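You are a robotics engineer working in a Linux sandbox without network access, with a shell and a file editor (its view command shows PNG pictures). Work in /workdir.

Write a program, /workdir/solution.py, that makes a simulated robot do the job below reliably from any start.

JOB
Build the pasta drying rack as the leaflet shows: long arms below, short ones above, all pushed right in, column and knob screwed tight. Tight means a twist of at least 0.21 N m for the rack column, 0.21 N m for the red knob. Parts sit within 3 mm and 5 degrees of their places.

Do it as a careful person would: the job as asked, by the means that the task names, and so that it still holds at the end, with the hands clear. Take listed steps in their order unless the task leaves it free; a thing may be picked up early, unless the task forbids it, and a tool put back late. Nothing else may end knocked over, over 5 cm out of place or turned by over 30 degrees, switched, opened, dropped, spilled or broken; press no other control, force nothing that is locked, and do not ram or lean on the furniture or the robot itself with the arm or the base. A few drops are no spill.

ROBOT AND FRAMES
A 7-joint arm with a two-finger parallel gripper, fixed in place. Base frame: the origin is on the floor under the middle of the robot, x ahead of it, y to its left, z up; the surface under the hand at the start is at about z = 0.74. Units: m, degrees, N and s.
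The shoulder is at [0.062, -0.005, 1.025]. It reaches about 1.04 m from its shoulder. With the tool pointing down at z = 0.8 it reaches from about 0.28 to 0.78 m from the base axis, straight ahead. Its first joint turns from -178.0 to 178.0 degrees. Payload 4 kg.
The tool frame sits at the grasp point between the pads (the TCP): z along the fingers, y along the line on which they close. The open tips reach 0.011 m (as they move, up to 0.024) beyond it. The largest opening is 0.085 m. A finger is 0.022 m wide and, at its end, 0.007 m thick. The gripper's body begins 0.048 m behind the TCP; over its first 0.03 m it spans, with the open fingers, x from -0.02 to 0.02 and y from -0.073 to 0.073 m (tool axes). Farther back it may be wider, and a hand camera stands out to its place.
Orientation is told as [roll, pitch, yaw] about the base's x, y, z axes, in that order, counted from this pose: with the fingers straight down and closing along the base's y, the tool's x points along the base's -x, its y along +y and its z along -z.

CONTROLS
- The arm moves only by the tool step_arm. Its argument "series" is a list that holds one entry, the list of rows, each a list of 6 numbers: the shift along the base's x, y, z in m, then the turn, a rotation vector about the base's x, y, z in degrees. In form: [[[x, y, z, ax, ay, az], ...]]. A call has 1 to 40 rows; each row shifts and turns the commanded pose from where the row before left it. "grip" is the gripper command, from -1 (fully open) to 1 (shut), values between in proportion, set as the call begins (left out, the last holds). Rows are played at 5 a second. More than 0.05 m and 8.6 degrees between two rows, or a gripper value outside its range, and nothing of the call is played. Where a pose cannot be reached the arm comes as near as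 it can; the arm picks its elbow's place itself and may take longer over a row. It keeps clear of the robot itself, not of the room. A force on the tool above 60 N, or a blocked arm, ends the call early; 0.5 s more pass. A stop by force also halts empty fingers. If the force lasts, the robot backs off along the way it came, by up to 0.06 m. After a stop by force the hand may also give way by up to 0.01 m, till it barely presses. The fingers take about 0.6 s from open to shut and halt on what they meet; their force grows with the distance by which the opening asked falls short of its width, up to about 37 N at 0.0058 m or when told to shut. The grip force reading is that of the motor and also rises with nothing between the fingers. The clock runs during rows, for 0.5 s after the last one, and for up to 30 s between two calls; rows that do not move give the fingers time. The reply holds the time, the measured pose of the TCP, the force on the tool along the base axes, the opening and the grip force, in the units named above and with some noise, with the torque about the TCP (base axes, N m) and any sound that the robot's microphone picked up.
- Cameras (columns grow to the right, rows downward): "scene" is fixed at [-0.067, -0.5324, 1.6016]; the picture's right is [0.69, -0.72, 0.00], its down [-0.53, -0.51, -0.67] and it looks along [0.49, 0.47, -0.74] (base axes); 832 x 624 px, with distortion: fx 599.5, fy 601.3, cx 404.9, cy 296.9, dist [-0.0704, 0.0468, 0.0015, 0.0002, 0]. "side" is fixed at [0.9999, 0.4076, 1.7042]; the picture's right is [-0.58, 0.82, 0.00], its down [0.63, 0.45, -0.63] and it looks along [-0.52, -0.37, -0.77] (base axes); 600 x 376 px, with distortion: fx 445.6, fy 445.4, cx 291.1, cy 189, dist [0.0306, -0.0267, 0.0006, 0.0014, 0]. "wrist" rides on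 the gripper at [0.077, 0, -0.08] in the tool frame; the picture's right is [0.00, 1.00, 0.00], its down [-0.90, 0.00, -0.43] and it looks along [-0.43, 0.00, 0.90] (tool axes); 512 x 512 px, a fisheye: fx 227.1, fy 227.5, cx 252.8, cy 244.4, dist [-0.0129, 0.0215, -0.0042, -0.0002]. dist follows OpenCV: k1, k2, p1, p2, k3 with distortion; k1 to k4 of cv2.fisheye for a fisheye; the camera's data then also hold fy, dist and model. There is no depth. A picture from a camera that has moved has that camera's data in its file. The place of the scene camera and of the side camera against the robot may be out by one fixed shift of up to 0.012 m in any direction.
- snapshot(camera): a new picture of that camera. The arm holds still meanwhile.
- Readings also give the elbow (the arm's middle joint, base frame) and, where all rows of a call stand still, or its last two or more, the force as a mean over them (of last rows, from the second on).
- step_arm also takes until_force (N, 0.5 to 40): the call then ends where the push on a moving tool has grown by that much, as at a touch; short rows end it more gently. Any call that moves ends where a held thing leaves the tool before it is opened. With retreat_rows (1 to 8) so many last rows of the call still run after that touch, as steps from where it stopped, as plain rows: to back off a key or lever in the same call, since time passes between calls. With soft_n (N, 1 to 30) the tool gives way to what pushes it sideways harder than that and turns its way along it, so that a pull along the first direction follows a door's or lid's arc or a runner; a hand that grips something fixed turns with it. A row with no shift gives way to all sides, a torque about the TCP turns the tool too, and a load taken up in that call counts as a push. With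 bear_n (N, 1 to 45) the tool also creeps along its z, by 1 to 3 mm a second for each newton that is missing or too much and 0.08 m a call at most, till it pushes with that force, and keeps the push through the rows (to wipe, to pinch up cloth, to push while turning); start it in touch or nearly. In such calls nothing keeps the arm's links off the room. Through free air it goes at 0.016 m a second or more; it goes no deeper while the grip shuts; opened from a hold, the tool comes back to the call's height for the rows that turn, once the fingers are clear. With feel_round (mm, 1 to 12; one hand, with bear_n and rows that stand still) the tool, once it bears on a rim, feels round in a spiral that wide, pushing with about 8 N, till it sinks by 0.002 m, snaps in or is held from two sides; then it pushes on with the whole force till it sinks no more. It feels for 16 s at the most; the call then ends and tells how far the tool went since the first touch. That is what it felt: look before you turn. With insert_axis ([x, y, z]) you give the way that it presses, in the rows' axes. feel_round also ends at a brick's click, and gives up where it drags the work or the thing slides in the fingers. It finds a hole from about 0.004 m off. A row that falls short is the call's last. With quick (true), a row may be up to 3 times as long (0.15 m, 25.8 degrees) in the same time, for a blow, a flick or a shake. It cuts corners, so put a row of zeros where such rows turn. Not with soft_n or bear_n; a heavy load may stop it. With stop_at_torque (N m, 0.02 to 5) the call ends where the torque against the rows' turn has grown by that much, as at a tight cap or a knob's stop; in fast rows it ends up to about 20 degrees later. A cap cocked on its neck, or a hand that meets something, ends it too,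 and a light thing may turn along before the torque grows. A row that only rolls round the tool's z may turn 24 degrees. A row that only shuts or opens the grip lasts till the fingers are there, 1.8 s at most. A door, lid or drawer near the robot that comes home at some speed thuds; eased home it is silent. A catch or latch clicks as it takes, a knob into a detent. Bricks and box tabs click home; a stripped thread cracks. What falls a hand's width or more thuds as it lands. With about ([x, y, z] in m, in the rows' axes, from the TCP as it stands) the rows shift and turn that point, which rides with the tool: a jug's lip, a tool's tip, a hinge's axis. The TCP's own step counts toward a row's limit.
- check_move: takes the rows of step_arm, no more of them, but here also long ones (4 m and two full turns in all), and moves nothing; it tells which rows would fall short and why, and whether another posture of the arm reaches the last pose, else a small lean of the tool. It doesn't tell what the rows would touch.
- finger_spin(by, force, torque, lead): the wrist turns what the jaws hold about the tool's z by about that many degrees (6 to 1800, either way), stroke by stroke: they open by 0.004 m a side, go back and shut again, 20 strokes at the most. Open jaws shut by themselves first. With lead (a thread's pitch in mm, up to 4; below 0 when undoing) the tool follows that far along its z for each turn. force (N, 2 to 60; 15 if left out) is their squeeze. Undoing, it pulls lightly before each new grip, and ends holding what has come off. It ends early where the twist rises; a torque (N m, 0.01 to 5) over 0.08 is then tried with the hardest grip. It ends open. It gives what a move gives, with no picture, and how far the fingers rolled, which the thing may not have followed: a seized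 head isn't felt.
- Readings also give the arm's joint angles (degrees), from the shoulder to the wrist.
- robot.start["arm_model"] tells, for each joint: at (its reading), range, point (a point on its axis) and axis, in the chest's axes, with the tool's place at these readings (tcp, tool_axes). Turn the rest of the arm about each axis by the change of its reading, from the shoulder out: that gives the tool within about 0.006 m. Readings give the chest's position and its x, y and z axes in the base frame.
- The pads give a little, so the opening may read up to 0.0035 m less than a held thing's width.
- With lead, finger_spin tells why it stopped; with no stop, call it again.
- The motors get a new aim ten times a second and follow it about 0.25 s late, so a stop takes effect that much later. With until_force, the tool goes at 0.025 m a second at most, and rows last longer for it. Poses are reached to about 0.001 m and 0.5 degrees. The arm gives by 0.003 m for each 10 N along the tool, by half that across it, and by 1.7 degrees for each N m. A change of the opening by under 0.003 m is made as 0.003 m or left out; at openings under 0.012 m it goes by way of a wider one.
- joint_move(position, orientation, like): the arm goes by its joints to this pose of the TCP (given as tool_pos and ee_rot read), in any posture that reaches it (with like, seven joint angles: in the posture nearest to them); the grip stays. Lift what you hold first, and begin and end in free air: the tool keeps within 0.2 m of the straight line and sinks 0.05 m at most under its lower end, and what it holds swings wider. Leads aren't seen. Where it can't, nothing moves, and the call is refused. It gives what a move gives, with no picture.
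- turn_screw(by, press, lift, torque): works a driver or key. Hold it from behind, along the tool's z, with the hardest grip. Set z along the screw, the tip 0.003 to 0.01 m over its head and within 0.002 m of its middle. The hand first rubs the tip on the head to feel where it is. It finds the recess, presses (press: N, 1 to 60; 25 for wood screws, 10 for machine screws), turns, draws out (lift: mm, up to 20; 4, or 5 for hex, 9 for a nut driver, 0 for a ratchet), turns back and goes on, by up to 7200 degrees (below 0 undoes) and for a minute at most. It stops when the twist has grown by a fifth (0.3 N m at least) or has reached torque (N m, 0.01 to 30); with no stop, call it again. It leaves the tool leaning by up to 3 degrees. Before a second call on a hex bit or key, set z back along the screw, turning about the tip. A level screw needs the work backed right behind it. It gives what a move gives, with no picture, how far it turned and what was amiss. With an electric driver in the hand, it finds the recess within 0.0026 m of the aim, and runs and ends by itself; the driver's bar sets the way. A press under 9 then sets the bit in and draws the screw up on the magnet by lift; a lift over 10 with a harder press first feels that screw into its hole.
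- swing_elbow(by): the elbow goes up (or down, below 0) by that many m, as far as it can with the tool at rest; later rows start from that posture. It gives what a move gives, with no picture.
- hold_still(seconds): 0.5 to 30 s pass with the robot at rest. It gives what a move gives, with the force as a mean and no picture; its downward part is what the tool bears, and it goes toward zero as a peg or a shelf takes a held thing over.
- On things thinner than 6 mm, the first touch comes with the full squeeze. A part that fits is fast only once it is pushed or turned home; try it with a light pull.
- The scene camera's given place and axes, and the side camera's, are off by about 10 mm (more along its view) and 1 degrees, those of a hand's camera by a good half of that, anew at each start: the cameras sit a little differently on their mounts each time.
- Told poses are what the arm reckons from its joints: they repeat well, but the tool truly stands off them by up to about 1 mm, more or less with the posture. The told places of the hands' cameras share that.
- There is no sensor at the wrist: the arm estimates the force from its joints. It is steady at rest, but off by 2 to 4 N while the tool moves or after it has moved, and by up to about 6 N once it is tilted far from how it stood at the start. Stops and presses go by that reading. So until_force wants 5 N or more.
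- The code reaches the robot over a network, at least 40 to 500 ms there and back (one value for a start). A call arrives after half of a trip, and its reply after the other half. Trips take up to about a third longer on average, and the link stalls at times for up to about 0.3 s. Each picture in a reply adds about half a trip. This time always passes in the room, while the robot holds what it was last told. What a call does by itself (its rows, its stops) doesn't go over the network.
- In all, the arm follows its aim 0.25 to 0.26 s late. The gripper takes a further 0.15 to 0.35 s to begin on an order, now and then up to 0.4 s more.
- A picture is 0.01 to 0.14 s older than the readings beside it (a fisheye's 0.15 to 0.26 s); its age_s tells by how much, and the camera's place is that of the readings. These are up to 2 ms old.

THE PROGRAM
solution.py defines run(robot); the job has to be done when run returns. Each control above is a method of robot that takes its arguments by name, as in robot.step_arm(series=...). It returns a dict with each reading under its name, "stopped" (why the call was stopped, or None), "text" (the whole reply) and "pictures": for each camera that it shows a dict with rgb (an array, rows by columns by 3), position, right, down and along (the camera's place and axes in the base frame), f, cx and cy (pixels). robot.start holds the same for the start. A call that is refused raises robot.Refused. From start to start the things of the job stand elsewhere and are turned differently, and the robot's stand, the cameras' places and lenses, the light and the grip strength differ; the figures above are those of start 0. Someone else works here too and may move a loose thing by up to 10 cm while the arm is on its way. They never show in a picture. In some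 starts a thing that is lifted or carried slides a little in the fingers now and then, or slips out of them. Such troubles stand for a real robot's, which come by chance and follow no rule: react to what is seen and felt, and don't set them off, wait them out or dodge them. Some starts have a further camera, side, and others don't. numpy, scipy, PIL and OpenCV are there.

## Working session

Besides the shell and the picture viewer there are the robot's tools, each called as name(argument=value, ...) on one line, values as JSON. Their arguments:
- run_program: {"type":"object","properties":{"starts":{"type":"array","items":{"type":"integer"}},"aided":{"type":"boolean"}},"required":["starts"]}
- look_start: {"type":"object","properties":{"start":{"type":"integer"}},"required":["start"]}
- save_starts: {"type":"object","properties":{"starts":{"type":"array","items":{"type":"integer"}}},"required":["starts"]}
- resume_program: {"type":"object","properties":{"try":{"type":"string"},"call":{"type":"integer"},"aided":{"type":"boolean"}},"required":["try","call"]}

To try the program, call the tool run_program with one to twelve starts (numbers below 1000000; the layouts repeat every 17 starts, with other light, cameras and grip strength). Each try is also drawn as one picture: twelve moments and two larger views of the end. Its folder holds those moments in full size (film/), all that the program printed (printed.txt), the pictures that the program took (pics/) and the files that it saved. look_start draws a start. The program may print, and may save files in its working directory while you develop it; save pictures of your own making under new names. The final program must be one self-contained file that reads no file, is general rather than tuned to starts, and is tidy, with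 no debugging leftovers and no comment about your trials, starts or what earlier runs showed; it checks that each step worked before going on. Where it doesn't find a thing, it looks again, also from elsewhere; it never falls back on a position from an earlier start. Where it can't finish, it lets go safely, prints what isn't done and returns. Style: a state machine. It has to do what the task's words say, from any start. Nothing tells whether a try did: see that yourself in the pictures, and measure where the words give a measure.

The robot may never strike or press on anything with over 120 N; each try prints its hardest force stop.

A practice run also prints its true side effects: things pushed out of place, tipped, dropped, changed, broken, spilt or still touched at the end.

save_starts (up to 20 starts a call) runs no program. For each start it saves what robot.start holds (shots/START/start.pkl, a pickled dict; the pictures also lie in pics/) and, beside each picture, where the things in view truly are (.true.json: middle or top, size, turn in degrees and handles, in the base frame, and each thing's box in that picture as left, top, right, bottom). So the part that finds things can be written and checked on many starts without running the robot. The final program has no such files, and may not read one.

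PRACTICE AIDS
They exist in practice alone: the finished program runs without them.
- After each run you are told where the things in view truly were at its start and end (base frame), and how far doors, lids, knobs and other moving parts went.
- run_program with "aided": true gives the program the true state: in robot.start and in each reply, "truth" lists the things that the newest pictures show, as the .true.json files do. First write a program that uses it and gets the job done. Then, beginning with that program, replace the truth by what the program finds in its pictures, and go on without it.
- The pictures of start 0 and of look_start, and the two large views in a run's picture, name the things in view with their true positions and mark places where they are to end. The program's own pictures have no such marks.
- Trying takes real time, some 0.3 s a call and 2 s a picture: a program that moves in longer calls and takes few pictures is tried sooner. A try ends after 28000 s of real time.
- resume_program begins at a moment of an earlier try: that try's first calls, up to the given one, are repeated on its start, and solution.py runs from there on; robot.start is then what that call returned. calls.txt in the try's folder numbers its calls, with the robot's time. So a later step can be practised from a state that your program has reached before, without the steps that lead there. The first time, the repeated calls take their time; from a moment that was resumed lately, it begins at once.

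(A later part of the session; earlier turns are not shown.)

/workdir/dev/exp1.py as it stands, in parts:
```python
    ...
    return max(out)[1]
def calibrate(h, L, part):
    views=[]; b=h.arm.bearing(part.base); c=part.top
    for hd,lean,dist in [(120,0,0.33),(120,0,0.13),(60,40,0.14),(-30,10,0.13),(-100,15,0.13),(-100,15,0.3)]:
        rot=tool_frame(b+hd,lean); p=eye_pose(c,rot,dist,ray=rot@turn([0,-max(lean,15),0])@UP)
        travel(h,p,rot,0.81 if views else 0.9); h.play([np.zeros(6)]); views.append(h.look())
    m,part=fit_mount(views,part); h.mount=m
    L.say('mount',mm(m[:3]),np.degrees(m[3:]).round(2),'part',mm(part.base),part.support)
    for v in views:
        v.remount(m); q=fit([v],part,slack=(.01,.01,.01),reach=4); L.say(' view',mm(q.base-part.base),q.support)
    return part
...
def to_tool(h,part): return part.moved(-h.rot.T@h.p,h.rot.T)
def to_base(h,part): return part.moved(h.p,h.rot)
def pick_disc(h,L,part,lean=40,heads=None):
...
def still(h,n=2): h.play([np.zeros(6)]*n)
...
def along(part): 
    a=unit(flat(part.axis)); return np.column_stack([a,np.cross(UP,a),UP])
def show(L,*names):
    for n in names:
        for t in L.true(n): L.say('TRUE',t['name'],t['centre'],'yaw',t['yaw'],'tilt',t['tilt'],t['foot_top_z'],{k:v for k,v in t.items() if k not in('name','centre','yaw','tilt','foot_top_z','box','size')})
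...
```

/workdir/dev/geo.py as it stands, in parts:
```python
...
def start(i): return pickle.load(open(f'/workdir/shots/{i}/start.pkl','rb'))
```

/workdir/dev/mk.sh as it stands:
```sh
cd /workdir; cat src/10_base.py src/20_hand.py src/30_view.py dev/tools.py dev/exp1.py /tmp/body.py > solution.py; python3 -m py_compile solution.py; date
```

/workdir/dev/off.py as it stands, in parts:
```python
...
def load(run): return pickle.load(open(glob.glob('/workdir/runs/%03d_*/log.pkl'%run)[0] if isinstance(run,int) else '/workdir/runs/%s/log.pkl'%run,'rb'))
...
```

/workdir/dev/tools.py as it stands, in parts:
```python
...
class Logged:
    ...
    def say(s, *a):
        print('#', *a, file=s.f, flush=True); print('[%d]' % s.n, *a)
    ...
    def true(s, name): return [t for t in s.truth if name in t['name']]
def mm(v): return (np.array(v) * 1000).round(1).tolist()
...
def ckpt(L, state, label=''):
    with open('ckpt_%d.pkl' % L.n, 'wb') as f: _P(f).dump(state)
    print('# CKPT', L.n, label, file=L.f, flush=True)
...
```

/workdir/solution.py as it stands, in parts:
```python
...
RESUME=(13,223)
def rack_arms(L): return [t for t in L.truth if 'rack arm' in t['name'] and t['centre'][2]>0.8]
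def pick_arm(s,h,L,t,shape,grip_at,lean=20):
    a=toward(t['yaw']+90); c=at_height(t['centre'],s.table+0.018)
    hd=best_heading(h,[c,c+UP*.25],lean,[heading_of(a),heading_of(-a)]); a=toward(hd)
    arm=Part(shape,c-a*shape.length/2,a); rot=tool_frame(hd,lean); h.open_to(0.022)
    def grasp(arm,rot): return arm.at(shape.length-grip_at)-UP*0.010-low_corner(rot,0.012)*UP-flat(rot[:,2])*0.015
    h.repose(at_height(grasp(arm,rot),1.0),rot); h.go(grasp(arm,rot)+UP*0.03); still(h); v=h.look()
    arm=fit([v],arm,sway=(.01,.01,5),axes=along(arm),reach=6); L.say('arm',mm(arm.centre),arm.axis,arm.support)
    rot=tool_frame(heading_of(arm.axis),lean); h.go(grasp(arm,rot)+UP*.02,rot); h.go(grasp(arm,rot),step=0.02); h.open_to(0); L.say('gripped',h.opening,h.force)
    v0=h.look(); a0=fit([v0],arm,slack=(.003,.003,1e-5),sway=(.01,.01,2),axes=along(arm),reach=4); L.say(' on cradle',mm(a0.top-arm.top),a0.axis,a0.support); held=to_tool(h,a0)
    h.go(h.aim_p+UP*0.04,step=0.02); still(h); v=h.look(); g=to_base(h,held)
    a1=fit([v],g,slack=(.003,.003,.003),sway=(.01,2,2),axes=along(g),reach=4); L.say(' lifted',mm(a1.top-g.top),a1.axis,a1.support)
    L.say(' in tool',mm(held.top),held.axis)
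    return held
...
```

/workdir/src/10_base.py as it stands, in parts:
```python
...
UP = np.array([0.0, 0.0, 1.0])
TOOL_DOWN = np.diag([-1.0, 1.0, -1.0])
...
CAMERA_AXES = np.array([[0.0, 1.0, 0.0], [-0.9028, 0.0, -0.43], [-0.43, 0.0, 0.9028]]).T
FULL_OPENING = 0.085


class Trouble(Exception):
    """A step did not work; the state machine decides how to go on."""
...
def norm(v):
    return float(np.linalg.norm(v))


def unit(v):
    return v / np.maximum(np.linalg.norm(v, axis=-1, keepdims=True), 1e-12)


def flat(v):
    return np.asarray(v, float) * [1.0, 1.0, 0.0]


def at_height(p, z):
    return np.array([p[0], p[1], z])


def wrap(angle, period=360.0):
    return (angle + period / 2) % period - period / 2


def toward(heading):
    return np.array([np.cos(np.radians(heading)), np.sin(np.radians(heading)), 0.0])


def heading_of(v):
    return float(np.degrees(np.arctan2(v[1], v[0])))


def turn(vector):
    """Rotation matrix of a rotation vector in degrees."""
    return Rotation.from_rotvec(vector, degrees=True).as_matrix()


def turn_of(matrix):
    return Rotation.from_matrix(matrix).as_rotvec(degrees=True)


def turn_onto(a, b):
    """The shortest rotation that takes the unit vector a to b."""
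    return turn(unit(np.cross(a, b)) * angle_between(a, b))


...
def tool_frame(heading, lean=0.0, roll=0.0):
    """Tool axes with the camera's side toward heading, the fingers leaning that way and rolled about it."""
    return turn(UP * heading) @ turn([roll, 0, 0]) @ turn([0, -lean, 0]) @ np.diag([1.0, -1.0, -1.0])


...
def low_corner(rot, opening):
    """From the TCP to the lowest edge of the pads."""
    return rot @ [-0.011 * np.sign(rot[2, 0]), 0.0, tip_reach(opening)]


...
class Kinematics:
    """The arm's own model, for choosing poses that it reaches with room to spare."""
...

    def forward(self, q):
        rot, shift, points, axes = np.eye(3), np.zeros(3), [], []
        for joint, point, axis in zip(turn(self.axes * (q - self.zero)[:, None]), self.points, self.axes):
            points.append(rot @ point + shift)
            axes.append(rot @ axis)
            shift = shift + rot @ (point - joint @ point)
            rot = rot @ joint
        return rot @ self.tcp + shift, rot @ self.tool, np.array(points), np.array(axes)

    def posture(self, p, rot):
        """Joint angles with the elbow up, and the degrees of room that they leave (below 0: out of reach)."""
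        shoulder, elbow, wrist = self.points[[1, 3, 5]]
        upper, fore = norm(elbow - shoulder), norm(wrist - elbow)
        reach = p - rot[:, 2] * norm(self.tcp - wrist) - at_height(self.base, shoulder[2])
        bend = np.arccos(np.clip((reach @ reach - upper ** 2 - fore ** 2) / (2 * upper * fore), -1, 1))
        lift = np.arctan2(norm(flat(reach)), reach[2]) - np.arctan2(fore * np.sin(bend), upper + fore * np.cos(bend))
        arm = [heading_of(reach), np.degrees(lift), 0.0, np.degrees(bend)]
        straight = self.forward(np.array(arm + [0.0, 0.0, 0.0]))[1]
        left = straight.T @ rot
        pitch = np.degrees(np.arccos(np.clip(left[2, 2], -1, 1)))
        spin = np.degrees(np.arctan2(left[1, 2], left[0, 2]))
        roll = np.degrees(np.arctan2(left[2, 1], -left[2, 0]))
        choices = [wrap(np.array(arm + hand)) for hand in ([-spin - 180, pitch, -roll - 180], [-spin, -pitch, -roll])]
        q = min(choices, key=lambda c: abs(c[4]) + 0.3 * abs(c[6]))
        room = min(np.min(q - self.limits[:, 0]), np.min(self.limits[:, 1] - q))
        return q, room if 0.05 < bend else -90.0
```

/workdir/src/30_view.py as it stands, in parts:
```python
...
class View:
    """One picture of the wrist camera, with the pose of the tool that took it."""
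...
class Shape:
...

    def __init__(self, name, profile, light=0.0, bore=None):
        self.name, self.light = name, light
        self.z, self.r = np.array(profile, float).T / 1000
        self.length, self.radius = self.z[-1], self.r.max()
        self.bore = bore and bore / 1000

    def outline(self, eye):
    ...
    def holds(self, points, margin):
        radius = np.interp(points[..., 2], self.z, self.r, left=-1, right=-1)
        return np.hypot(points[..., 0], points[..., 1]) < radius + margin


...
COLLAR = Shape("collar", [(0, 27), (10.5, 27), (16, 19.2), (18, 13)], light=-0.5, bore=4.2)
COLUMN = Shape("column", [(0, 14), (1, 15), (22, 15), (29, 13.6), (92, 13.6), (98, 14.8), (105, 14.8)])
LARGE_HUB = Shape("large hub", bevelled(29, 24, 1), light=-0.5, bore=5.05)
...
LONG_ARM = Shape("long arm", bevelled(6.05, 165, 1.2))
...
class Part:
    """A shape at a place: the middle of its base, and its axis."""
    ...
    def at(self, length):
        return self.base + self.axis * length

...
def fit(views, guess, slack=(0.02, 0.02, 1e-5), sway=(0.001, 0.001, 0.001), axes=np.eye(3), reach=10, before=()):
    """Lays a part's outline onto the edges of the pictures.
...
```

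View /tmp/a.png

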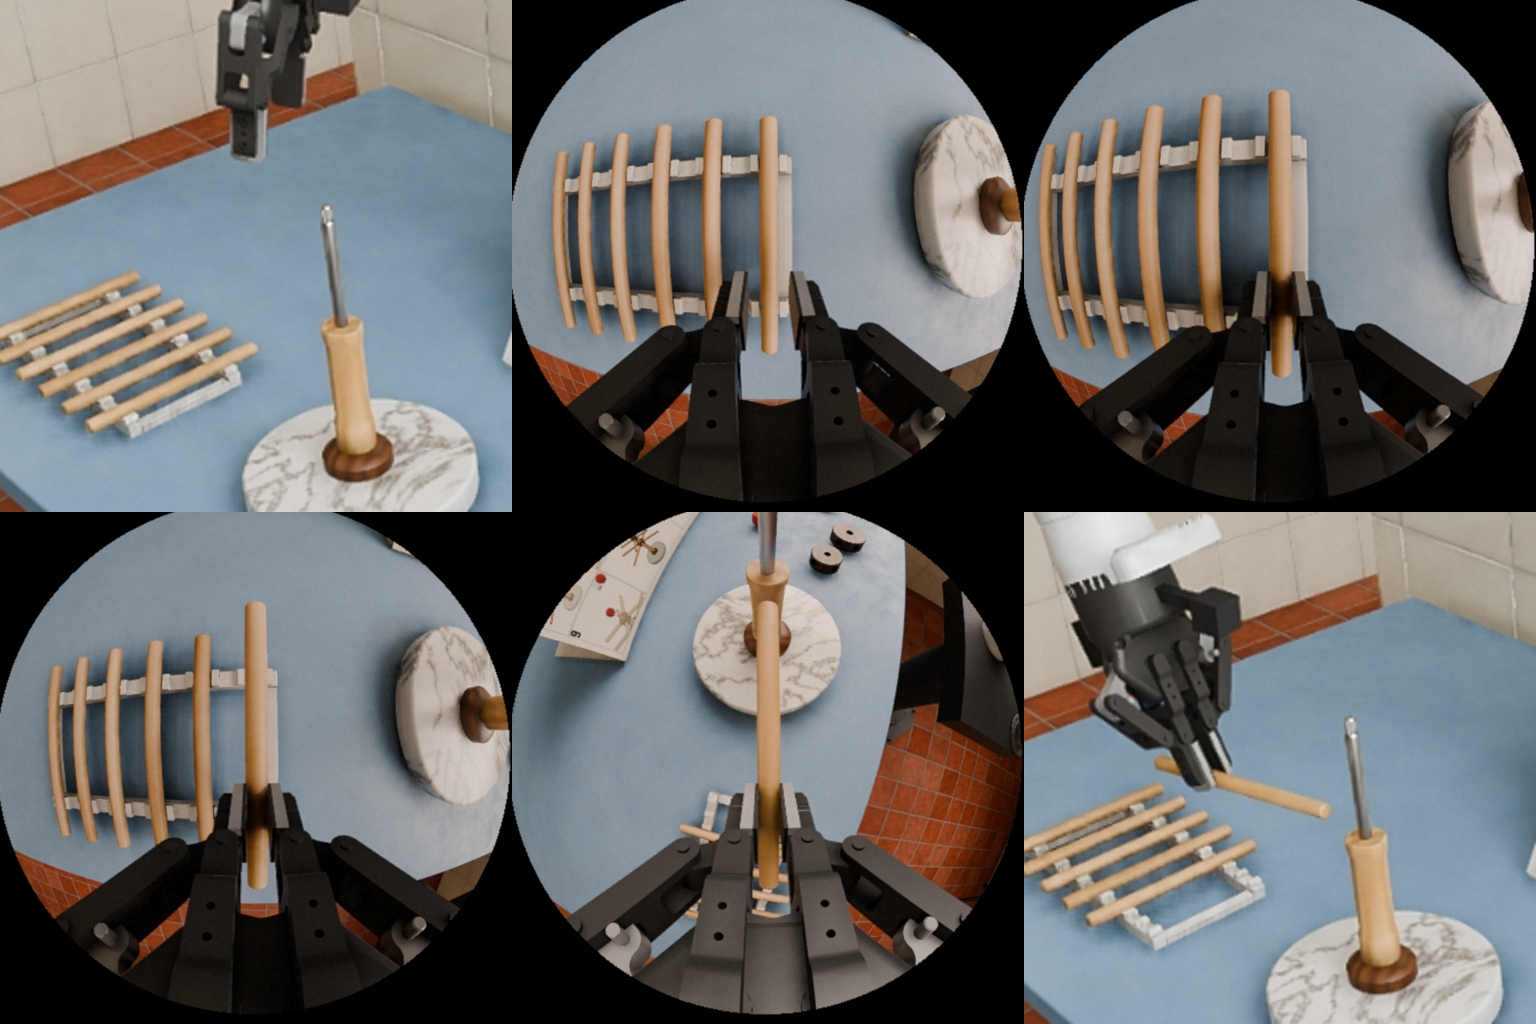

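```bash
cd /workdir; for r in 009 011 012 013 016; do echo == $r; wc -l runs/${r}_*/calls.txt; tail -3 runs/${r}_*/calls.txt | cut -c1-200; done; sed -n '172,226p' runs/013_start7/calls.txt | cut -c1-150; sed -n '172,226p' runs/016_start7/calls.txt | cut -c1-100; head -20 runs/013_start7/trace.txt | cut -c1-220
```

```text
== 009
94 runs/009_start7/calls.txt
92 130.6 s step_arm
93 130.8 s snapshot
94 131.3 s snapshot
== 011
111 runs/011_start7/calls.txt
109 325.6 s finger_spin
110 325.9 s snapshot
111 326.3 s snapshot
== 012
177 runs/012_start7/calls.txt
175 406.1 s snapshot
176 408.1 s step_arm
177 408.4 s snapshot
== 013
223 runs/013_start7/calls.txt
221 486.7 s step_arm
222 487.7 s step_arm
223 488.7 s step_arm
== 016
246 runs/016_start7/calls.txt
244 505.7 s step_arm
245 507.5 s step_arm
246 507.8 s snapshot
172 404.2 s step_arm
173 404.5 s snapshot
174 405.8 s step_arm
175 406.1 s snapshot
176 408.1 s step_arm
177 408.4 s snapshot
178 410.7 s step_arm
179 412.8 s step_arm
180 414.0 s step_arm
181 416.2 s step_arm
182 416.5 s check_move
183 418.7 s step_arm
184 419.7 s step_arm
185 421.2 s step_arm
186 422.4 s step_arm
187 422.7 s snapshot
188 424.1 s step_arm
189 426.2 s step_arm
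190 427.4 s step_arm
191 427.7 s snapshot
192 429.2 s step_arm
193 431.6 s joint_move
194 445.9 s joint_move
195 446.8 s step_arm
196 448.0 s step_arm
197 448.3 s snapshot
198 449.4 s step_arm
199 452.4 s step_arm
200 452.7 s snapshot
201 453.1 s snapshot
202 454.6 s step_arm
203 456.0 s step_arm
204 457.2 s step_arm
205 457.5 s snapshot
206 458.6 s step_arm
207 469.0 s joint_move
208 470.6 s step_arm
209 471.7 s step_arm
210 472.0 s snapshot
211 473.7 s step_arm
212 475.7 s joint_move
213 477.0 s step_arm
214 478.2 s step_arm
215 478.5 s snapshot
216 480.2 s step_arm
217 482.1 s joint_move
218 483.5 s step_arm
219 484.7 s step_arm
220 485.0 s snapshot
221 486.7 s step_arm
222 487.7 s step_arm
223 488.7 s step_arm
172 404.2 s step_arm
173 404.5 s snapshot
174 405.8 s step_arm
175 406.1 s snapshot
176 408.1 s step_arm
177 408.4 s snapshot
178 410.7 s step_arm
179 412.8 s step_arm
180 414.0 s step_arm
181 416.2 s step_arm
182 416.5 s check_move
183 418.7 s step_arm
184 419.7 s step_arm
185 421.2 s step_arm
186 422.4 s step_arm
187 422.7 s snapshot
188 424.1 s step_arm
189 426.2 s step_arm
190 427.4 s step_arm
191 427.7 s snapshot
192 429.2 s step_arm
193 431.6 s joint_move
194 445.9 s joint_move
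195 446.8 s step_arm
196 448.0 s step_arm
197 448.3 s snapshot
198 449.4 s step_arm
199 452.4 s step_arm
200 452.7 s snapshot
201 453.1 s snapshot
202 454.6 s step_arm
203 456.0 s step_arm
204 457.2 s step_arm
205 457.5 s snapshot
206 458.6 s step_arm
207 469.0 s joint_move
208 470.6 s step_arm
209 471.7 s step_arm
210 472.0 s snapshot
211 473.7 s step_arm
212 475.7 s joint_move
213 477.0 s step_arm
214 478.2 s step_arm
215 478.5 s snapshot
216 480.2 s step_arm
217 482.1 s joint_move
218 483.5 s step_arm
219 484.7 s step_arm
220 485.0 s snapshot
221 486.7 s step_arm
222 487.7 s step_arm
223 472.5 s step_arm
224 472.7 s snapshot
225 474.5 s step_arm
226 484.0 s joint_move
178 step_arm {'series': (6, [0.0, 0.0, 0.0, -0.0, -0.0, 40.0])} -> t 410.7 [0.4817, 0.2145, 0.8695] [-0.2, 45.1, -86.8] F [1.4, 0.5, 1.7] T [-0.05, 0.37, -0.11] op 0.0597 0.1 q [-6, 39, -8, 108, -55, 52, 136] 
179 step_arm {'series': (3, [5.1, -89.9, 20.0, 0.0, 0.0, 0.0])} -> t 412.8 [0.4867, 0.125, 0.8899] [0.0, 45.1, -86.8] F [1.4, 0.6, 0.7] T [0.05, 0.23, 0.01] op 0.0597 0.1 q [-15, 38, -5, 105, -48, 62, 137] 
180 step_arm {'series': (2, [0.0, 0.0, 59.9, 0.0, 0.0, 0.0])} -> t 414.0 [0.4863, 0.1255, 0.9501] [0.1, 45.0, -86.8] F [0.9, 0.6, 0.1] T [0.08, 0.29, -0.07] op 0.0597 0.1 q [-15, 32, -4, 102, -45, 68, 130] 
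181 step_arm {'series': (1, [0.0, 0.0, 0.0, 0.0, 0.0, 0.0]), 'grip': -0.9294117647058824} -> t 416.2 [0.4872, 0.125, 0.95] [0.1, 45.1, -86.8] F [1.3, 1.0, -0.2] T [-0.19, 0.39, 0.0] op 0.0827 0.1 q [-14, 32, -3, 102, -46
182 check_move {'series': (9, [-106.9, -196.4, -147.2, -5.0, 1.2, -33.2])} every row is in reach 
183 step_arm {'series': (6, [-106.9, -196.4, -50.0, -5.0, 1.2, -33.2])} -> t 418.7 [0.3789, -0.0721, 0.9002] [0.1, 40.2, -120.4] F [1.3, 1.8, 0.3] T [-0.15, 0.24, -0.18] op 0.0827 0.1 q [-41, 24, 9, 127, -50, 59, 148] 
184 step_arm {'series': (1, [1.2, 0.7, -0.2, -0.1, 0.2, 0.5])} -> t 419.7 [0.3809, -0.0709, 0.8993] [0.1, 40.1, -119.7] F [0.0, 1.1, 1.5] T [-0.32, 0.25, -0.15] op 0.0827 0.1 q [-41, 24, 9, 126, -50, 59, 148] 
185 step_arm {'series': (3, [-0.3, -0.1, -97.0, -0.0, 0.0, -0.1])} -> t 421.2 [0.3805, -0.0704, 0.8029] [-0.4, 39.8, -119.9] F [0.9, 1.0, 2.7] T [-0.12, 0.39, -0.03] op 0.0827 0.0 q [-43, 40, 6, 129, -63, 48, 167] 
186 step_arm {'series': (2, [0.0, 0.0, 0.0, 0.0, 0.0, 0.0])} -> t 422.4 [0.3806, -0.0704, 0.8033] [-0.3, 39.7, -119.8] F [1.1, 1.0, 2.7] T [-0.11, 0.4, -0.02] op 0.0827 0.0 q [-43, 40, 6, 129, -63, 48, 167] mean force: [
187 snapshot {'camera': 'wrist'}  pic 0
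# large hub [381.1, -68.5, 739.5] 1.0
188 step_arm {'series': (2, [-1.1, -0.8, -39.0, 0.0, 0.0, 0.0])} -> t 424.1 [0.3798, -0.0715, 0.7642] [-0.3, 39.8, -119.8] F [1.9, 1.3, 1.5] T [-0.09, 0.45, 0.06] op 0.0827 0.0 q [-45, 46, 4, 129, -68, 44, 175] 
189 step_arm {'series': (1, [0.0, 0.0, 0.0, 0.0, 0.0, 0.0]), 'grip': 1.0} -> t 426.2 [0.3799, -0.0715, 0.7642] [-0.3, 39.7, -119.8] F [1.9, 1.2, 2.0] T [-0.11, 0.42, 0.17] op 0.0577 42.7 q [-45, 46, 4, 129, -68, 44, 175]
# gripped 0.0577
190 step_arm {'series': (2, [0.0, 0.0, 30.0, 0.0, 0.0, 0.0])} -> t 427.4 [0.3792, -0.0716, 0.7938] [-0.3, 39.7, -119.8] F [1.0, 0.4, -0.5] T [-0.08, 0.03, -0.02] op 0.0577 43.0 q [-44, 41, 6, 129, -64, 47, 168] 
191 snapshot {'camera': 'wrist'}  pic 1
# held [-0.8, -0.2, -0.7] [-0.0003 -0.0001  1.    ] 0.5492957746478874
# CKPT 191 hub held
192 step_arm {'series': (3, [0.0, 0.0, 106.1, 0.0, 0.0, 0.0])} -> t 429.2 [0.3791, -0.0716, 0.9006] [-0.3, 39.6, -119.8] F [1.2, -0.2, -0.7] T [0.07, 0.15, 0.03] op 0.0577 42.7 q [-41, 24, 9, 126, -49, 59, 147] 
193 joint_move {} -> t 431.6 [0.379, -0.0714, 1.0604] [-0.3, 39.8, -119.7] F [1.2, 0.7, -1.0] T [0.04, 0.17, -0.18] op 0.0577 42.4 q [-49, 7, -1, 110, -38, 80, 121] 
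```

```bash
cd /workdir; python3 - <<'E'
s=open('/workdir/src/10_base.py').read()
old=s[s.index('    def posture'):]
new='''    def posture(self, p, rot):
        """The joint angles for a pose, with the elbow up and the wrist bent down."""
        shoulder, elbow, wrist = self.points[[1, 3, 5]]
        upper, fore = norm(elbow - shoulder), norm(wrist - elbow)
        reach = p - rot[:, 2] * norm(self.tcp - wrist) - at_height(self.base, shoulder[2])
        bend = np.arccos(np.clip((reach @ reach - upper ** 2 - fore ** 2) / (2 * upper * fore), -1, 1))
        lift = np.arctan2(norm(flat(reach)), reach[2]) - np.arctan2(fore * np.sin(bend), upper + fore * np.cos(bend))
        arm = [heading_of(reach), np.degrees(lift), 0.0, np.degrees(bend)]
        left = self.forward(np.array(arm + [0.0, 0.0, 0.0]))[1].T @ rot
        hand = [np.arctan2(left[1, 2], -left[0, 2]), np.arccos(np.clip(left[2, 2], -1, 1)),
                np.arctan2(left[2, 1], left[2, 0])]
        return np.r_[arm, np.degrees(hand)]

    def leeway(self, q):
        """The degrees that a posture keeps from the joints' ends and from a straight elbow or wrist."""
        ends = min(np.min(q - self.limits[:, 0]), np.min(self.limits[:, 1] - q))
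        return min(ends, q[3] - 12, q[5] - 4, 125 - abs(q[4]))
'''
s=s.replace(old,new).replace("        rot, shift, points, axes = np.eye(3), np.zeros(3), [], []","        rot, shift, points = np.eye(3), np.zeros(3), []").replace("""        for joint, point, axis in zip(turn(self.axes * (q - self.zero)[:, None]), self.points, self.axes):""","""        for joint, point in zip(turn(self.axes * (q - self.zero)[:, None]), self.points):""").replace("            axes.append(rot @ axis)\n","").replace("np.array(points), np.array(axes)","np.array(points)").replace("    def forward(self, q):\n",'    def forward(self, q):\n        """The pose of the tool and the places of the joints."""\n')
open('/workdir/src/10_base.py','w').write(s)
E
cat > src/20_hand.py <<'E'


class Room:
    """What the hand has to keep clear of: the things on the table, the rack, the leaflet and the wall."""

    def __init__(self):
        self.table = 0.74
        self.rack, self.tiers = None, []
        self.to_tall = None

    def clearance(self, points, low=True):
        height = points[..., 2] - self.table
        gap = height - 0.04 if low else np.ones_like(height)
        for radius, top in self.tiers:
            aside, above = np.linalg.norm(flat(points - self.rack), axis=-1) - radius, height - top
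            gap = np.minimum(gap, np.maximum(aside, above))
        if self.to_tall is not None:
            aside = Plan.read(self.to_tall, points)
            gap = np.minimum(gap, np.maximum(aside + 0.4 * np.minimum(height, TALL), height - TALL))
        return gap


class Hand:
    """Moves the tool and keeps track of the pose that it was last told."""

    STILL = [np.zeros(6)]

    def __init__(self, robot):
        self.robot = robot
        self.arm, self.room = Kinematics(robot.start), Room()
        self.mount = np.zeros(6)
        self.load = None
        self.note(robot.start, keep_aim=False)

    def note(self, reply, keep_aim=False):
        self.reply = reply
        self.p = np.array(reply["tool_pos"])
        self.rot = Rotation.from_euler("xyz", reply["ee_rot"], degrees=True).as_matrix() @ TOOL_DOWN
        self.force = np.array(reply.get("mean force", reply["wrist_force"]))
        self.opening = reply["opening"]
        self.joints = np.array(reply["joint angles"])
        if not keep_aim:
            self.aim_p, self.aim_rot = self.p, self.rot

    def play(self, rows, **options):
        """Plays the rows; True if they all ran."""
        for first in range(0, len(rows), 40):
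            part = np.array(rows[first:first + 40], float)
            reply = self.robot.step_arm(series=[part.tolist()], **options)
            for row in part:
                self.aim_p, self.aim_rot = self.aim_p + row[:3], turn(row[3:]) @ self.aim_rot
            cut = bool(reply["stopped"]) or "out of reach" in reply["text"]
            self.note(reply, keep_aim=not (cut or "bear_n" in options or "soft_n" in options))
            if cut:
                return False
        return True

    def rows(self, poses, step=0.04):
        """Rows from the pose last told through the given poses."""
        rows, (p0, rot0) = [], (self.aim_p, self.aim_rot)
        for p, rot in poses:
            shift, spin = p - p0, turn_of(rot @ rot0.T)
            count = max(1, int(np.ceil(max(norm(shift) / step, norm(spin) / 8.4))))
            rows, p0, rot0 = rows + [np.r_[shift, spin] / count] * count, p, rot
        return rows

    def move(self, p, rot=None, step=0.04, **options):
        """A straight move; True if nothing stopped it."""
        return self.play(self.rows([(p, self.aim_rot if rot is None else rot)], step) + self.STILL * 2, **options)

    def go(self, p, rot=None, step=0.04, within=0.003, point=np.zeros(3)):
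        """A straight move through free air that brings a point of the tool to its place."""
        rot = self.aim_rot if rot is None else rot
        goal = p + rot @ point
        for _ in range(4):
            if not self.move(p, rot, step):
                raise Trouble("a move did not arrive: %s" % (self.reply["stopped"] or "out of reach"))
            miss = goal - self.p - self.rot @ point
            if norm(miss) < within:
                return
            p = p + 0.7 * miss

    def body(self, q):
        """Middles and radii of balls that cover the forearm, the gripper and what it holds."""
        p, rot, joints = self.arm.forward(q)
        half = self.opening / 2 + 0.005
        balls = [(0, half, 0.005, 0.015), (0, -half, 0.005, 0.015), (0, 0.05, -0.05, 0.025), (0, -0.05, -0.05, 0.025),
                 (0, 0, -0.09, 0.042), (0.078, 0, -0.09, 0.022), (0, 0, -0.17, 0.07), (0, 0, -0.26, 0.055)]
        if self.load:
            balls += [(*self.load.at(s), self.load.shape.radius) for s in np.linspace(0, self.load.shape.extent, 6)]
        balls = np.array(balls)
        forearm = joints[5] + np.outer([0.0, 0.3, 0.6, 1.0], joints[3] - joints[5])
        return np.vstack([balls[:, :3] @ rot.T + p, forearm]), np.r_[balls[:, 3], [0.055] * 4]

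    def clearance(self, q, low=True):
        middles, radii = self.body(q)
        return float(np.min(self.room.clearance(middles, low) - radii))

    def ease(self, poses, clear=0.03):
        """How well the arm takes these poses, in degrees of leeway; a lack of clearance counts against it."""
        postures = [self.arm.posture(*pose) for pose in poses]
        leeway = min(self.arm.leeway(q) for q in postures)
        lack = clear - min(self.clearance(q, low=False) for q in postures)
        return min(leeway, 20 + 0.1 * leeway) - 500 * max(lack, 0) - 0.02 * abs(postures[0][6] - self.joints[6])

    def raised(self, p, rot, height):
        """The posture nearest to a pose at which the tool is at least that high over the table."""
        outward, p = unit(flat(p - self.arm.base)), at_height(p, max(p[2], self.room.table + height))
        postures = [self.arm.posture(p + outward * d, rot) for d in (0, -0.04, 0.04, -0.08, -0.13, 0.1, -0.19, -0.26)]
        return max(postures, key=lambda q: min(self.arm.leeway(q), 6))

    def route(self, p, rot):
        """Postures that lead to a pose: straight there if that is clear, or else over the top."""
        first, last = self.arm.posture(self.aim_p, self.aim_rot), self.arm.posture(p, rot)
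        winding = self.joints + wrap(first - self.joints) - first
        first, routes = first + winding, []
        for height in (0.0, 0.11, 0.18, 0.25, 0.32, 0.38, 0.44):
            over = self.raised(self.aim_p, self.aim_rot, height)
            corners = [first, first + wrap(over - first), self.raised(p, rot, height), last]
            route = [a + (b - a) * t for a, b in zip(corners, corners[1:])
                     for t in np.linspace(0, 1, 2 + int(np.abs(b - a).max() / 5))[1:]]
            gaps = np.array([self.clearance(q) for q in [first] + route])
            gone = np.r_[0, np.cumsum(np.abs(np.diff([first] + route, axis=0)).max(1))]
            wanted = np.minimum(0.04, np.minimum(gaps[0] + 0.002 * gone, gaps[-1] + 0.002 * (gone[-1] - gone)))
            routes.append((min(np.min(gaps - wanted), -0.012), route))
            if routes[-1][0] == -0.012:
                break
        return max(routes, key=lambda r: r[0])[1]

    def travel(self, p, rot):
        """Goes through free air to a pose, clear of the room and with the elbow up."""
        route = self.route(p, rot)
        poses = [self.arm.forward(q)[:2] for q in route]
        if not self.play(self.rows(thinned(poses) + [(p, rot)]) + self.STILL * 2):
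            if self.reply["stopped"]:
                raise Trouble("a move was stopped: %s" % self.reply["stopped"])
            nearest = min(range(len(route)), key=lambda i: norm(poses[i][0] - self.p)
                          + 0.003 * norm(turn_of(poses[i][1] @ self.rot.T)))
            for q in route[nearest:-1:6] + route[-1:]:
                self.swing(q)
        if abs(self.joints[2]) > 20:
            self.note(self.robot.swing_elbow(by=0.3))
        if norm(self.p - p) > 0.003 or norm(turn_of(self.rot @ rot.T)) > 1.5:
            self.go(p, rot)

    def swing(self, q):
        p, rot = self.arm.forward(q)[:2]
        angles = Rotation.from_matrix(rot @ TOOL_DOWN).as_euler("xyz", degrees=True)
        try:
            self.note(self.robot.joint_move(position=p.tolist(), orientation=angles.tolist(), like=q.tolist()))
        except self.robot.Refused:
            raise Trouble("the arm finds no way to the pose") from None

    def open_to(self, width):
        self.play(self.STILL, grip=float(np.clip(1 - 2 * width / FULL_OPENING, -1, 1)))

    def look(self):
        return View(self.robot.snapshot(camera="wrist")["pictures"]["wrist"], self)


def thinned(poses):
    """Leaves out poses until one row leads from each to the next."""
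    kept = poses[:1]
    for pose, after in zip(poses[1:], poses[2:]):
        if norm(after[0] - kept[-1][0]) > 0.04 or norm(turn_of(after[1] @ kept[-1][1].T)) > 8.4:
            kept.append(pose)
    return kept
E
python3 - <<'E'
s=open('/workdir/src/10_base.py').read()
s=s.replace("FULL_OPENING = 0.085\n","FULL_OPENING = 0.085\nTALL = 0.29\n")
open('/workdir/src/10_base.py','w').write(s)
s=open('/workdir/src/30_view.py').read()
s=s.replace("def __init__(self, name, profile, light=0.0, bore=None):","def __init__(self, name, profile, light=0.0, bore=None, rod=0):")
s=s.replace("        self.bore = bore and bore / 1000\n","        self.bore, self.extent = bore and bore / 1000, self.length + rod / 1000\n")
s=s.replace("(98, 14.8), (105, 14.8)])","(98, 14.8), (105, 14.8)], rod=95)")
open('/workdir/src/30_view.py','w').write(s)
E
cat > /tmp/v.py <<'E'
import sys,time; sys.path.insert(0,'/workdir/dev')
from off import *
from geo import start
K=Kinematics(start(7)); print(norm(K.tcp-K.points[5]), K.points)
rng=np.random.default_rng(0); e=[]
for i in range(200):
    p=np.array([0.45,0.2,0.85])+rng.normal(size=3)*.08; rot=tool_frame(rng.uniform(-180,180),rng.uniform(-45,45),rng.uniform(-20,20)); q=K.posture(p,rot)
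    if K.leeway(q)>0: a,b,_=K.forward(q); e.append((norm(a-p),norm(turn_of(b@rot.T))))
print(len(e),np.max(e,0))
h=Hand(types.SimpleNamespace(start=start(7))); h.room.rack=np.array([.487,.22,.74]); h.room.tiers=[(.09,.03),(.03,.27)]
t=time.time(); r=h.route(np.array([.55,-.34,.8]),tool_frame(-100,40)); print(time.time()-t,len(r),len(thinned([K.forward(q)[:2] for q in r])))
for q in r[::4]: print(q.round(),K.forward(q)[0],round(h.clearance(q),3))
E
python3 /tmp/v.py
```

```text
0.3095014539545815 [[ 0.06   0.     0.896]
 [ 0.064 -0.003  1.025]
 [ 0.108  0.04   1.226]
 [ 0.141  0.091  1.428]
 [ 0.256  0.254  1.365]
 [ 0.317  0.335  1.334]
 [ 0.316  0.335  1.166]]
175 [0.001 0.014]
0.05721259117126465 56 54
[ 53.  16.   0.  87.  -0.  77. 127.] [0.316 0.337 1.048] 0.129
[ 51.  15.   0.  75.   1.  90. 123.] [0.329 0.328 1.119] 0.129
[ 45.  17.   0.  74.   5.  89. 103.] [0.386 0.292 1.115] 0.086
[39. 19.  0. 73.  8. 89. 83.] [0.438 0.248 1.112] 0.081
[33. 20.  0. 71. 12. 88. 64.] [0.484 0.197 1.109] 0.075
[26. 22.  0. 70. 15. 87. 44.] [0.523 0.139 1.108] 0.069
[20. 24.  0. 68. 19. 87. 24.] [0.554 0.075 1.107] 0.076
[14. 25.  0. 67. 23. 86.  5.] [0.576 0.007 1.108] 0.111
[  8.  27.   0.  66.  26.  86. -15.] [ 0.589 -0.065  1.109] 0.181
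[  2.  29.   0.  64.  30.  85. -34.] [ 0.592 -0.138  1.111] 0.19
[ -5.  30.   0.  63.  34.  85. -54.] [ 0.585 -0.212  1.114] 0.252
[-11.  32.   0.  62.  37.  84. -74.] [ 0.569 -0.285  1.117] 0.277
[-15.  36.   0.  64.  42.  80. -93.] [ 0.559 -0.347  1.083] 0.266
[ -15.   46.    0.   76.   49.   64. -111.] [ 0.571 -0.357  0.924] 0.125
```

```bash
cd /workdir; python3 - <<'E'
s=open('/workdir/src/20_hand.py').read()
s=s[:s.index('\n\ndef thinned')]
s=s.replace("""        route = self.route(p, rot)
        poses = [self.arm.forward(q)[:2] for q in route]
        if not self.play(self.rows(thinned(poses) + [(p, rot)]) + self.STILL * 2):
""","""        route = self.paced(self.route(p, rot))
        poses = [self.arm.forward(q)[:2] for q in route]
        if not self.play(self.rows(poses[:-1] + [(p, rot)], step=0.049) + self.STILL * 2):
""")
s=s.replace("""    def travel(self""","""    def paced(self, route):
        \"\"\"The postures of a route that lie one row apart.\"\"\"
        poses = [self.arm.forward(q)[:2] for q in route]
        rows = np.cumsum([0] + [max(norm(b[0] - a[0]) / 0.044, norm(turn_of(b[1] @ a[1].T)) / 7.8, 1e-6)
                                for a, b in zip(poses, poses[1:])])
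        marks = np.linspace(0, rows[-1], 2 + int(rows[-1]))[1:]
        return np.column_stack([np.interp(marks, rows, joint) for joint in np.transpose(route)])

    def travel(self""")
s=s.replace("""            route = [a + (b - a) * t for a, b in zip(corners, corners[1:])
                     for t in np.linspace(0, 1, 2 + int(np.abs(b - a).max() / 5))[1:]]
            gaps = np.array([self.clearance(q) for q in [first] + route])
            gone = np.r_[0, np.cumsum(np.abs(np.diff([first] + route, axis=0)).max(1))]
""","""            route = [first] + [a + (b - a) * t for a, b in zip(corners, corners[1:])
                               for t in np.linspace(0, 1, 2 + int(np.abs(b - a).max() / 3))[1:]]
            gaps = np.array([self.clearance(q) for q in route])
            gone = np.r_[0, np.cumsum(np.abs(np.diff(route, axis=0)).max(1))]
""").replace("for q in route[nearest:-1:6] + route[-1:]:","for q in [*route[nearest + 3:-1:5], route[-1]]:")
open('/workdir/src/20_hand.py','w').write(s)
s=open('/workdir/dev/exp1.py').read()
a=s.index('def travel'); b=s.index('def calibrate')
s=s[:a]+'''def travel(h,p,rot,z=0): h.travel(p,rot)
def best_heading(h, poses, lean, heads=None):
    return max(heads if heads is not None else range(-180,180,15),key=lambda hd:h.ease([(p,tool_frame(hd,lean)) for p in poses]))
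'''+s[b:]
open('/workdir/dev/exp1.py','w').write(s)
E
cat > /tmp/lib.py <<'E'
def put_disc(s,h,L,held,seat,name):
    foot=s.foot; rot=tool_frame(s.hd,40); rot=turn_onto(rot@held.axis,UP)@rot; h.load=held
    pose=lambda z: foot.base+UP*z-rot@held.base
    h.travel(pose(0.30)-flat(rot[:,2])*0.09,rot); v=h.look()
    c=fit([v],to_base(h,held),slack=(.003,.003,.003),sway=(.1,.1,.1)); L.say('in hand',mm(c.base-to_base(h,held).base),c.support); held=to_tool(h,c)
    f=fit([v],foot,before=[c],reach=10); L.say('foot',mm(f.base-foot.base),f.support); foot=f
    h.go(pose(0.27)); h.go(pose(0.25),within=0.0005,point=held.base); h.look(); ckpt(L,s,name+' over rod')
    h.move(pose(0.22),step=0.004,until_force=8); L.say('down',mm(to_base(h,held).base-foot.base),h.force)
    h.move(pose(seat-0.004),step=0.005,until_force=18); L.say('down',mm(to_base(h,held).base-foot.base),h.force)
    h.look(); L.snapshot(camera='scene'); show(L,name); h.load=None
    h.open_to(min(0.085,2*held.shape.radius+.02)); h.go(h.aim_p-unit(flat(h.aim_rot[:,2]))*0.06+UP*.03)
def rack_arms(L): return [t for t in L.truth if 'rack arm' in t['name'] and t['centre'][2]>0.8]
def pick_arm(s,h,L,t,shape,grip_at,lean=20):
    a=toward(t['yaw']+90); c=at_height(t['centre'],s.table+0.018)
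    hd=best_heading(h,[c,c+UP*.1],lean,[heading_of(a),heading_of(-a)]); a=toward(hd)
    arm=Part(shape,c-a*shape.length/2,a); rot=tool_frame(hd,lean); h.open_to(0.022)
    def grasp(arm,rot): return arm.at(shape.length-grip_at)-UP*0.010-low_corner(rot,0.012)*UP-flat(rot[:,2])*0.015
    h.travel(grasp(arm,rot)+UP*0.04,rot); v=h.look()
    arm=fit([v],arm,sway=(.01,.01,5),axes=along(arm),reach=6); L.say('arm',mm(arm.centre),arm.axis,arm.support)
    rot=tool_frame(heading_of(arm.axis),lean); h.go(grasp(arm,rot)+UP*.02,rot); h.go(grasp(arm,rot),step=0.02); h.open_to(0); L.say('gripped',h.opening,h.force)
    v0=h.look(); a0=fit([v0],arm,slack=(.003,.003,1e-5),sway=(.01,.01,2),axes=along(arm),reach=4); L.say(' on cradle',mm(a0.top-arm.top),a0.axis,a0.support); held=to_tool(h,a0)
    h.go(h.aim_p+UP*0.04,step=0.02); v=h.look(); g=to_base(h,held)
    a1=fit([v],g,slack=(.003,.003,.003),sway=(.01,2,2),axes=along(g),reach=4); L.say(' lifted',mm(a1.top-g.top),a1.axis,a1.support)
    L.say(' in tool',mm(held.top),held.axis); h.load=held
    return held
E
cat > /tmp/body.py <<'E'
RESUME=(12,177)
def body(s,h,L):
    foot=s.foot; h.room=Room(); h.load=None; h.room.rack=foot.base; h.room.tiers=[(.09,.03),(.03,.25)]
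    h.move(h.aim_p,turn(UP*40)@h.aim_rot); h.move(h.aim_p-unit(flat(h.aim_rot[:,2]))*0.09+UP*.02); h.move(at_height(h.aim_p,0.95))
    hub=Part(LARGE_HUB,at_height(s.T['large hub']['centre'],s.table))
    held=pick_disc(h,L,hub); s.held=held; ckpt(L,s,'hub held')
    put_disc(s,h,L,held,0.15,'large hub'); L.snapshot(camera='scene'); show(L,'large hub'); s.az=L.true('large hub')[0]['yaw']
    ckpt(L,s,'hub on')
    ts=s.ts=sorted([t for t in s.all if "long" in t["name"]],key=lambda t:-t["centre"][1])
    held=s.held=pick_arm(s,h,L,ts[-1],LONG_ARM,0.11); ckpt(L,s,'arm held')
    hub=Part(LARGE_HUB,[0.4866,0.2190,s.table+.15]); az=s.az=110+wrap(s.az-110,60); u=toward(az)
    rot=tool_frame(az+180,20); rot=turn_onto(rot@held.axis,-u)@rot
    pose=lambda r: hub.centre+u*r-rot@held.top
    h.travel(pose(0.08)+UP*.01,rot); h.go(pose(0.04),rot); v=h.look()
    a=fit([v],to_base(h,held),slack=(.003,.003,1e-5),sway=(.01,.01,2),axes=along(to_base(h,held)),reach=4); held=to_tool(h,a)
    hub=fit([v],hub,before=[a],reach=6); L.say('hub',mm(hub.centre),hub.support,'tip',mm(a.top),a.axis,a.support)
    rot=turn_onto(rot@held.axis,-u)@rot
    h.go(pose(0.033),rot,within=.0005,point=held.top); s.hub=hub; s.held=held; ckpt(L,s,'before socket')
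    for r in (0.031,0.028,0.025,0.022,0.019,0.016,0.014,0.012,0.010,0.009,0.008,0.007,0.006,0.005,0.004):
        h.play(h.rows([(pose(r),rot)],0.002)+[np.zeros(6)]*3); f=h.force
        L.snapshot(camera='scene'); t=rack_arms(L)[0]; hb=L.true('large hub')[0]
        L.say('r',r,'tip',mm((to_base(h,held).top-hub.centre)@along(a)),'F',(f@along(a)).round(1),'arm',t['centre'],t['yaw'],t['tilt'],'hub',hb['centre'],hb['yaw'],hb['tilt'],h.reply.get('sound'))
        if f@u>11: break
    h.look(); h.open_to(0.02); still(h); h.look(); L.snapshot(camera='scene'); L.say(rack_arms(L)); show(L,'large hub','marble')
    ckpt(L,s,'arm in')
E
sed -i 's#dev/exp1.py /tmp/body.py#dev/exp1.py /tmp/lib.py /tmp/body.py#' dev/mk.sh; sh dev/mk.sh
```

```text
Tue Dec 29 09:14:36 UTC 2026
```

resume_program(try="012_start7", call=177, aided=true)

```text
start 7: the program ran to its end; ended at 506 s after 72 calls; force stops 0; side effects: none; picture: runs/017_start7/film.png
truly, at the start (base frame, m): marble foot middle [0.487, 0.221, 0.768], turned -57.0 degrees; dark foot collar middle [0.55, -0.341, 0.749], turned 8.0 degrees; large hub middle [0.382, -0.068, 0.752], turned -141.0 degrees; long rack arm middle [0.45, 0.621, 0.758], turned -89.0 degrees; long rack arm middle [0.45, 0.583, 0.758], turned -89.0 degrees; long rack arm middle [0.451, 0.545, 0.758], turned -89.0 degrees; long rack arm middle [0.452, 0.507, 0.758], turned -89.0 degrees; long rack arm middle [0.452, 0.469, 0.758], turned -89.0 degrees; long rack arm middle [0.453, 0.431, 0.758], turned -89.0 degrees; spacer sleeve middle [0.659, -0.354, 0.758], turned -27.0 degrees; small hub middle [0.442, 0.046, 0.752], turned -43.0 degrees; short rack arm middle [0.498, -0.126, 0.758], turned -84.0 degrees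; short rack arm middle [0.502, -0.164, 0.758], turned -84.0 degrees; short rack arm middle [0.506, -0.202, 0.758], turned -84.0 degrees; short rack arm middle [0.51, -0.24, 0.758], turned -84.0 degrees; rack column middle [0.623, -0.16, 0.754], turned -79.0 degrees
truly, at the end (base frame, m): marble foot middle [0.487, 0.22, 0.768], turned -58.0 degrees; dark foot collar middle [0.486, 0.22, 0.776], turned 66.0 degrees; large hub middle [0.487, 0.22, 0.902], turned 87.0 degrees; long rack arm middle [0.45, 0.621, 0.758], turned -89.0 degrees; long rack arm middle [0.451, 0.583, 0.758], turned -89.0 degrees; long rack arm middle [0.451, 0.545, 0.758], turned -89.0 degrees; long rack arm middle [0.451, 0.507, 0.758], turned -89.0 degrees; long rack arm middle [0.452, 0.469, 0.758], turned -89.0 degrees; long rack arm middle [0.494, 0.314, 0.897], turned 175.0 degrees; spacer sleeve middle [0.659, -0.354, 0.758], turned -27.0 degrees; small hub middle [0.442, 0.046, 0.752], turned -43.0 degrees; short rack arm middle [0.498, -0.126, 0.758], turned -84.0 degrees; short rack arm middle [0.502, -0.164, 0.758], turned -84.0 degrees; short rack arm middle [0.506, -0.202, 0.758], turned -84.0 degrees; short rack arm middle [0.51, -0.24, 0.758], turned -84.0 degrees; rack column middle [0.487, 0.22, 0.885], turned 38.0 degrees
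7163
[209]  lifted [1.2, -0.7, -1.7] [ 1.      0.002  -0.0063] 1.0
[209]  in tool [102.4, 0.2, 54.1] [0.9415 0.0024 0.3371]
[212] hub [485.8, 219.2, 901.5] 0.6944444444444444 tip [489.8, 258.7, 899.9] [-0.1077 -0.9942 -0.0035] 0.6083916083916084
[216] r 0.031 tip [-31.4, -1.0, -1.3] F [ 0.4  1.2 -0.4] arm [0.497, 0.331, 0.901] 174.0 90 hub [0.487, 0.22, 0.902] 84.0 0 None
[218] r 0.028 tip [-28.3, -0.7, -0.8] F [-1.2  0.6  0.1] arm [0.497, 0.328, 0.901] 174.0 90 hub [0.487, 0.22, 0.902] 84.0 0 None
[220] r 0.025 tip [-25.1, -0.5, -1.0] F [-0.7  0.2  0.2] arm [0.497, 0.325, 0.901] 174.0 90 hub [0.487, 0.22, 0.902] 87.0 2 None
[222] r 0.022 tip [-22.1, -0.9, -0.7] F [-2.2  0.5 -0.3] arm [0.496, 0.322, 0.902] 174.0 90 hub [0.487, 0.22, 0.902] 88.0 0 None
[224] r 0.019 tip [-19.2, -0.5, -0.4] F [-3.8  0.4  0.8] arm [0.496, 0.319, 0.902] 174.0 90 hub [0.487, 0.22, 0.902] 87.0 0 None
[226] r 0.016 tip [-15.9, -0.2, -0.9] F [-2.5  1.6  1.2] arm [0.496, 0.316, 0.901] 174.0 90 hub [0.487, 0.22, 0.902] 86.0 0 None
[228] r 0.014 tip [-15.7, -0.3, -0.9] F [-3.4  2.9 -0.9] arm [0.495, 0.316, 0.902] 174.0 90 hub [0.487, 0.22, 0.902] 86.0 0 None
[230] r 0.012 tip [-13.7, -0.2, -0.9] F [-5.   3.2 -0.6] arm [0.495, 0.314, 0.902] 174.0 90 hub [0.487, 0.22, 0.902] 86.0 0 None
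[232] r 0.01 tip [-13.5, -0.4, -1.0] F [-7.   4.8 -0.7] arm [0.495, 0.314, 0.902] 175.0 90 hub [0.487, 0.22, 0.902] 87.0 0 None
[234] r 0.009 tip [-13.4, -0.5, -1.0] F [-8.6  4.2 -0.5] arm [0.495, 0.314, 0.902] 175.0 90 hub [0.487, 0.219, 0.902] 87.0 0 None
[236] r 0.008 tip [-13.0, -0.6, -0.7] F [-8.9  4.  -0.2] arm [0.495, 0.313, 0.902] 175.0 90 hub [0.487, 0.219, 0.902] 87.0 0 None
[238] r 0.007 tip [-12.3, -0.4, -0.5] F [-9.3  3.2 -0.7] arm [0.495, 0.312, 0.903] 175.0 90 hub [0.487, 0.218, 0.902] 87.0 0 None
[240] r 0.006 tip [-12.0, -0.3, -0.3] F [-10.   3.   0.] arm [0.495, 0.312, 0.903] 175.0 90 hub [0.487, 0.218, 0.903] 87.0 0 None
[242] r 0.005 tip [-11.1, -0.7, -0.2] F [-10.7   2.9   0.4] arm [0.494, 0.311, 0.903] 175.0 90 hub [0.487, 0.217, 0.903] 87.0 0 None
[244] r 0.004 tip [-10.7, -0.5, -0.0] F [-10.7   2.4   0.7] arm [0.494, 0.311, 0.903] 175.0 90 hub [0.487, 0.217, 0.903] 87.0 0 None
[249] [{'name': 'long rack arm', 'centre': [0.494, 0.314, 0.897], 'size': [0.012, 0.012, 0.165], 'yaw': 175.0, 'tilt': 94, 'foot_top_z': [0.885, 0.908]}]
[249] TRUE large hub [0.487, 0.22, 0.902] yaw 87.0 tilt 2 [0.889, 0.915] {}
[249] TRUE marble foot [0.487, 0.22, 0.768] yaw -58.0 tilt 0 [0.74, 0.797] {}
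```

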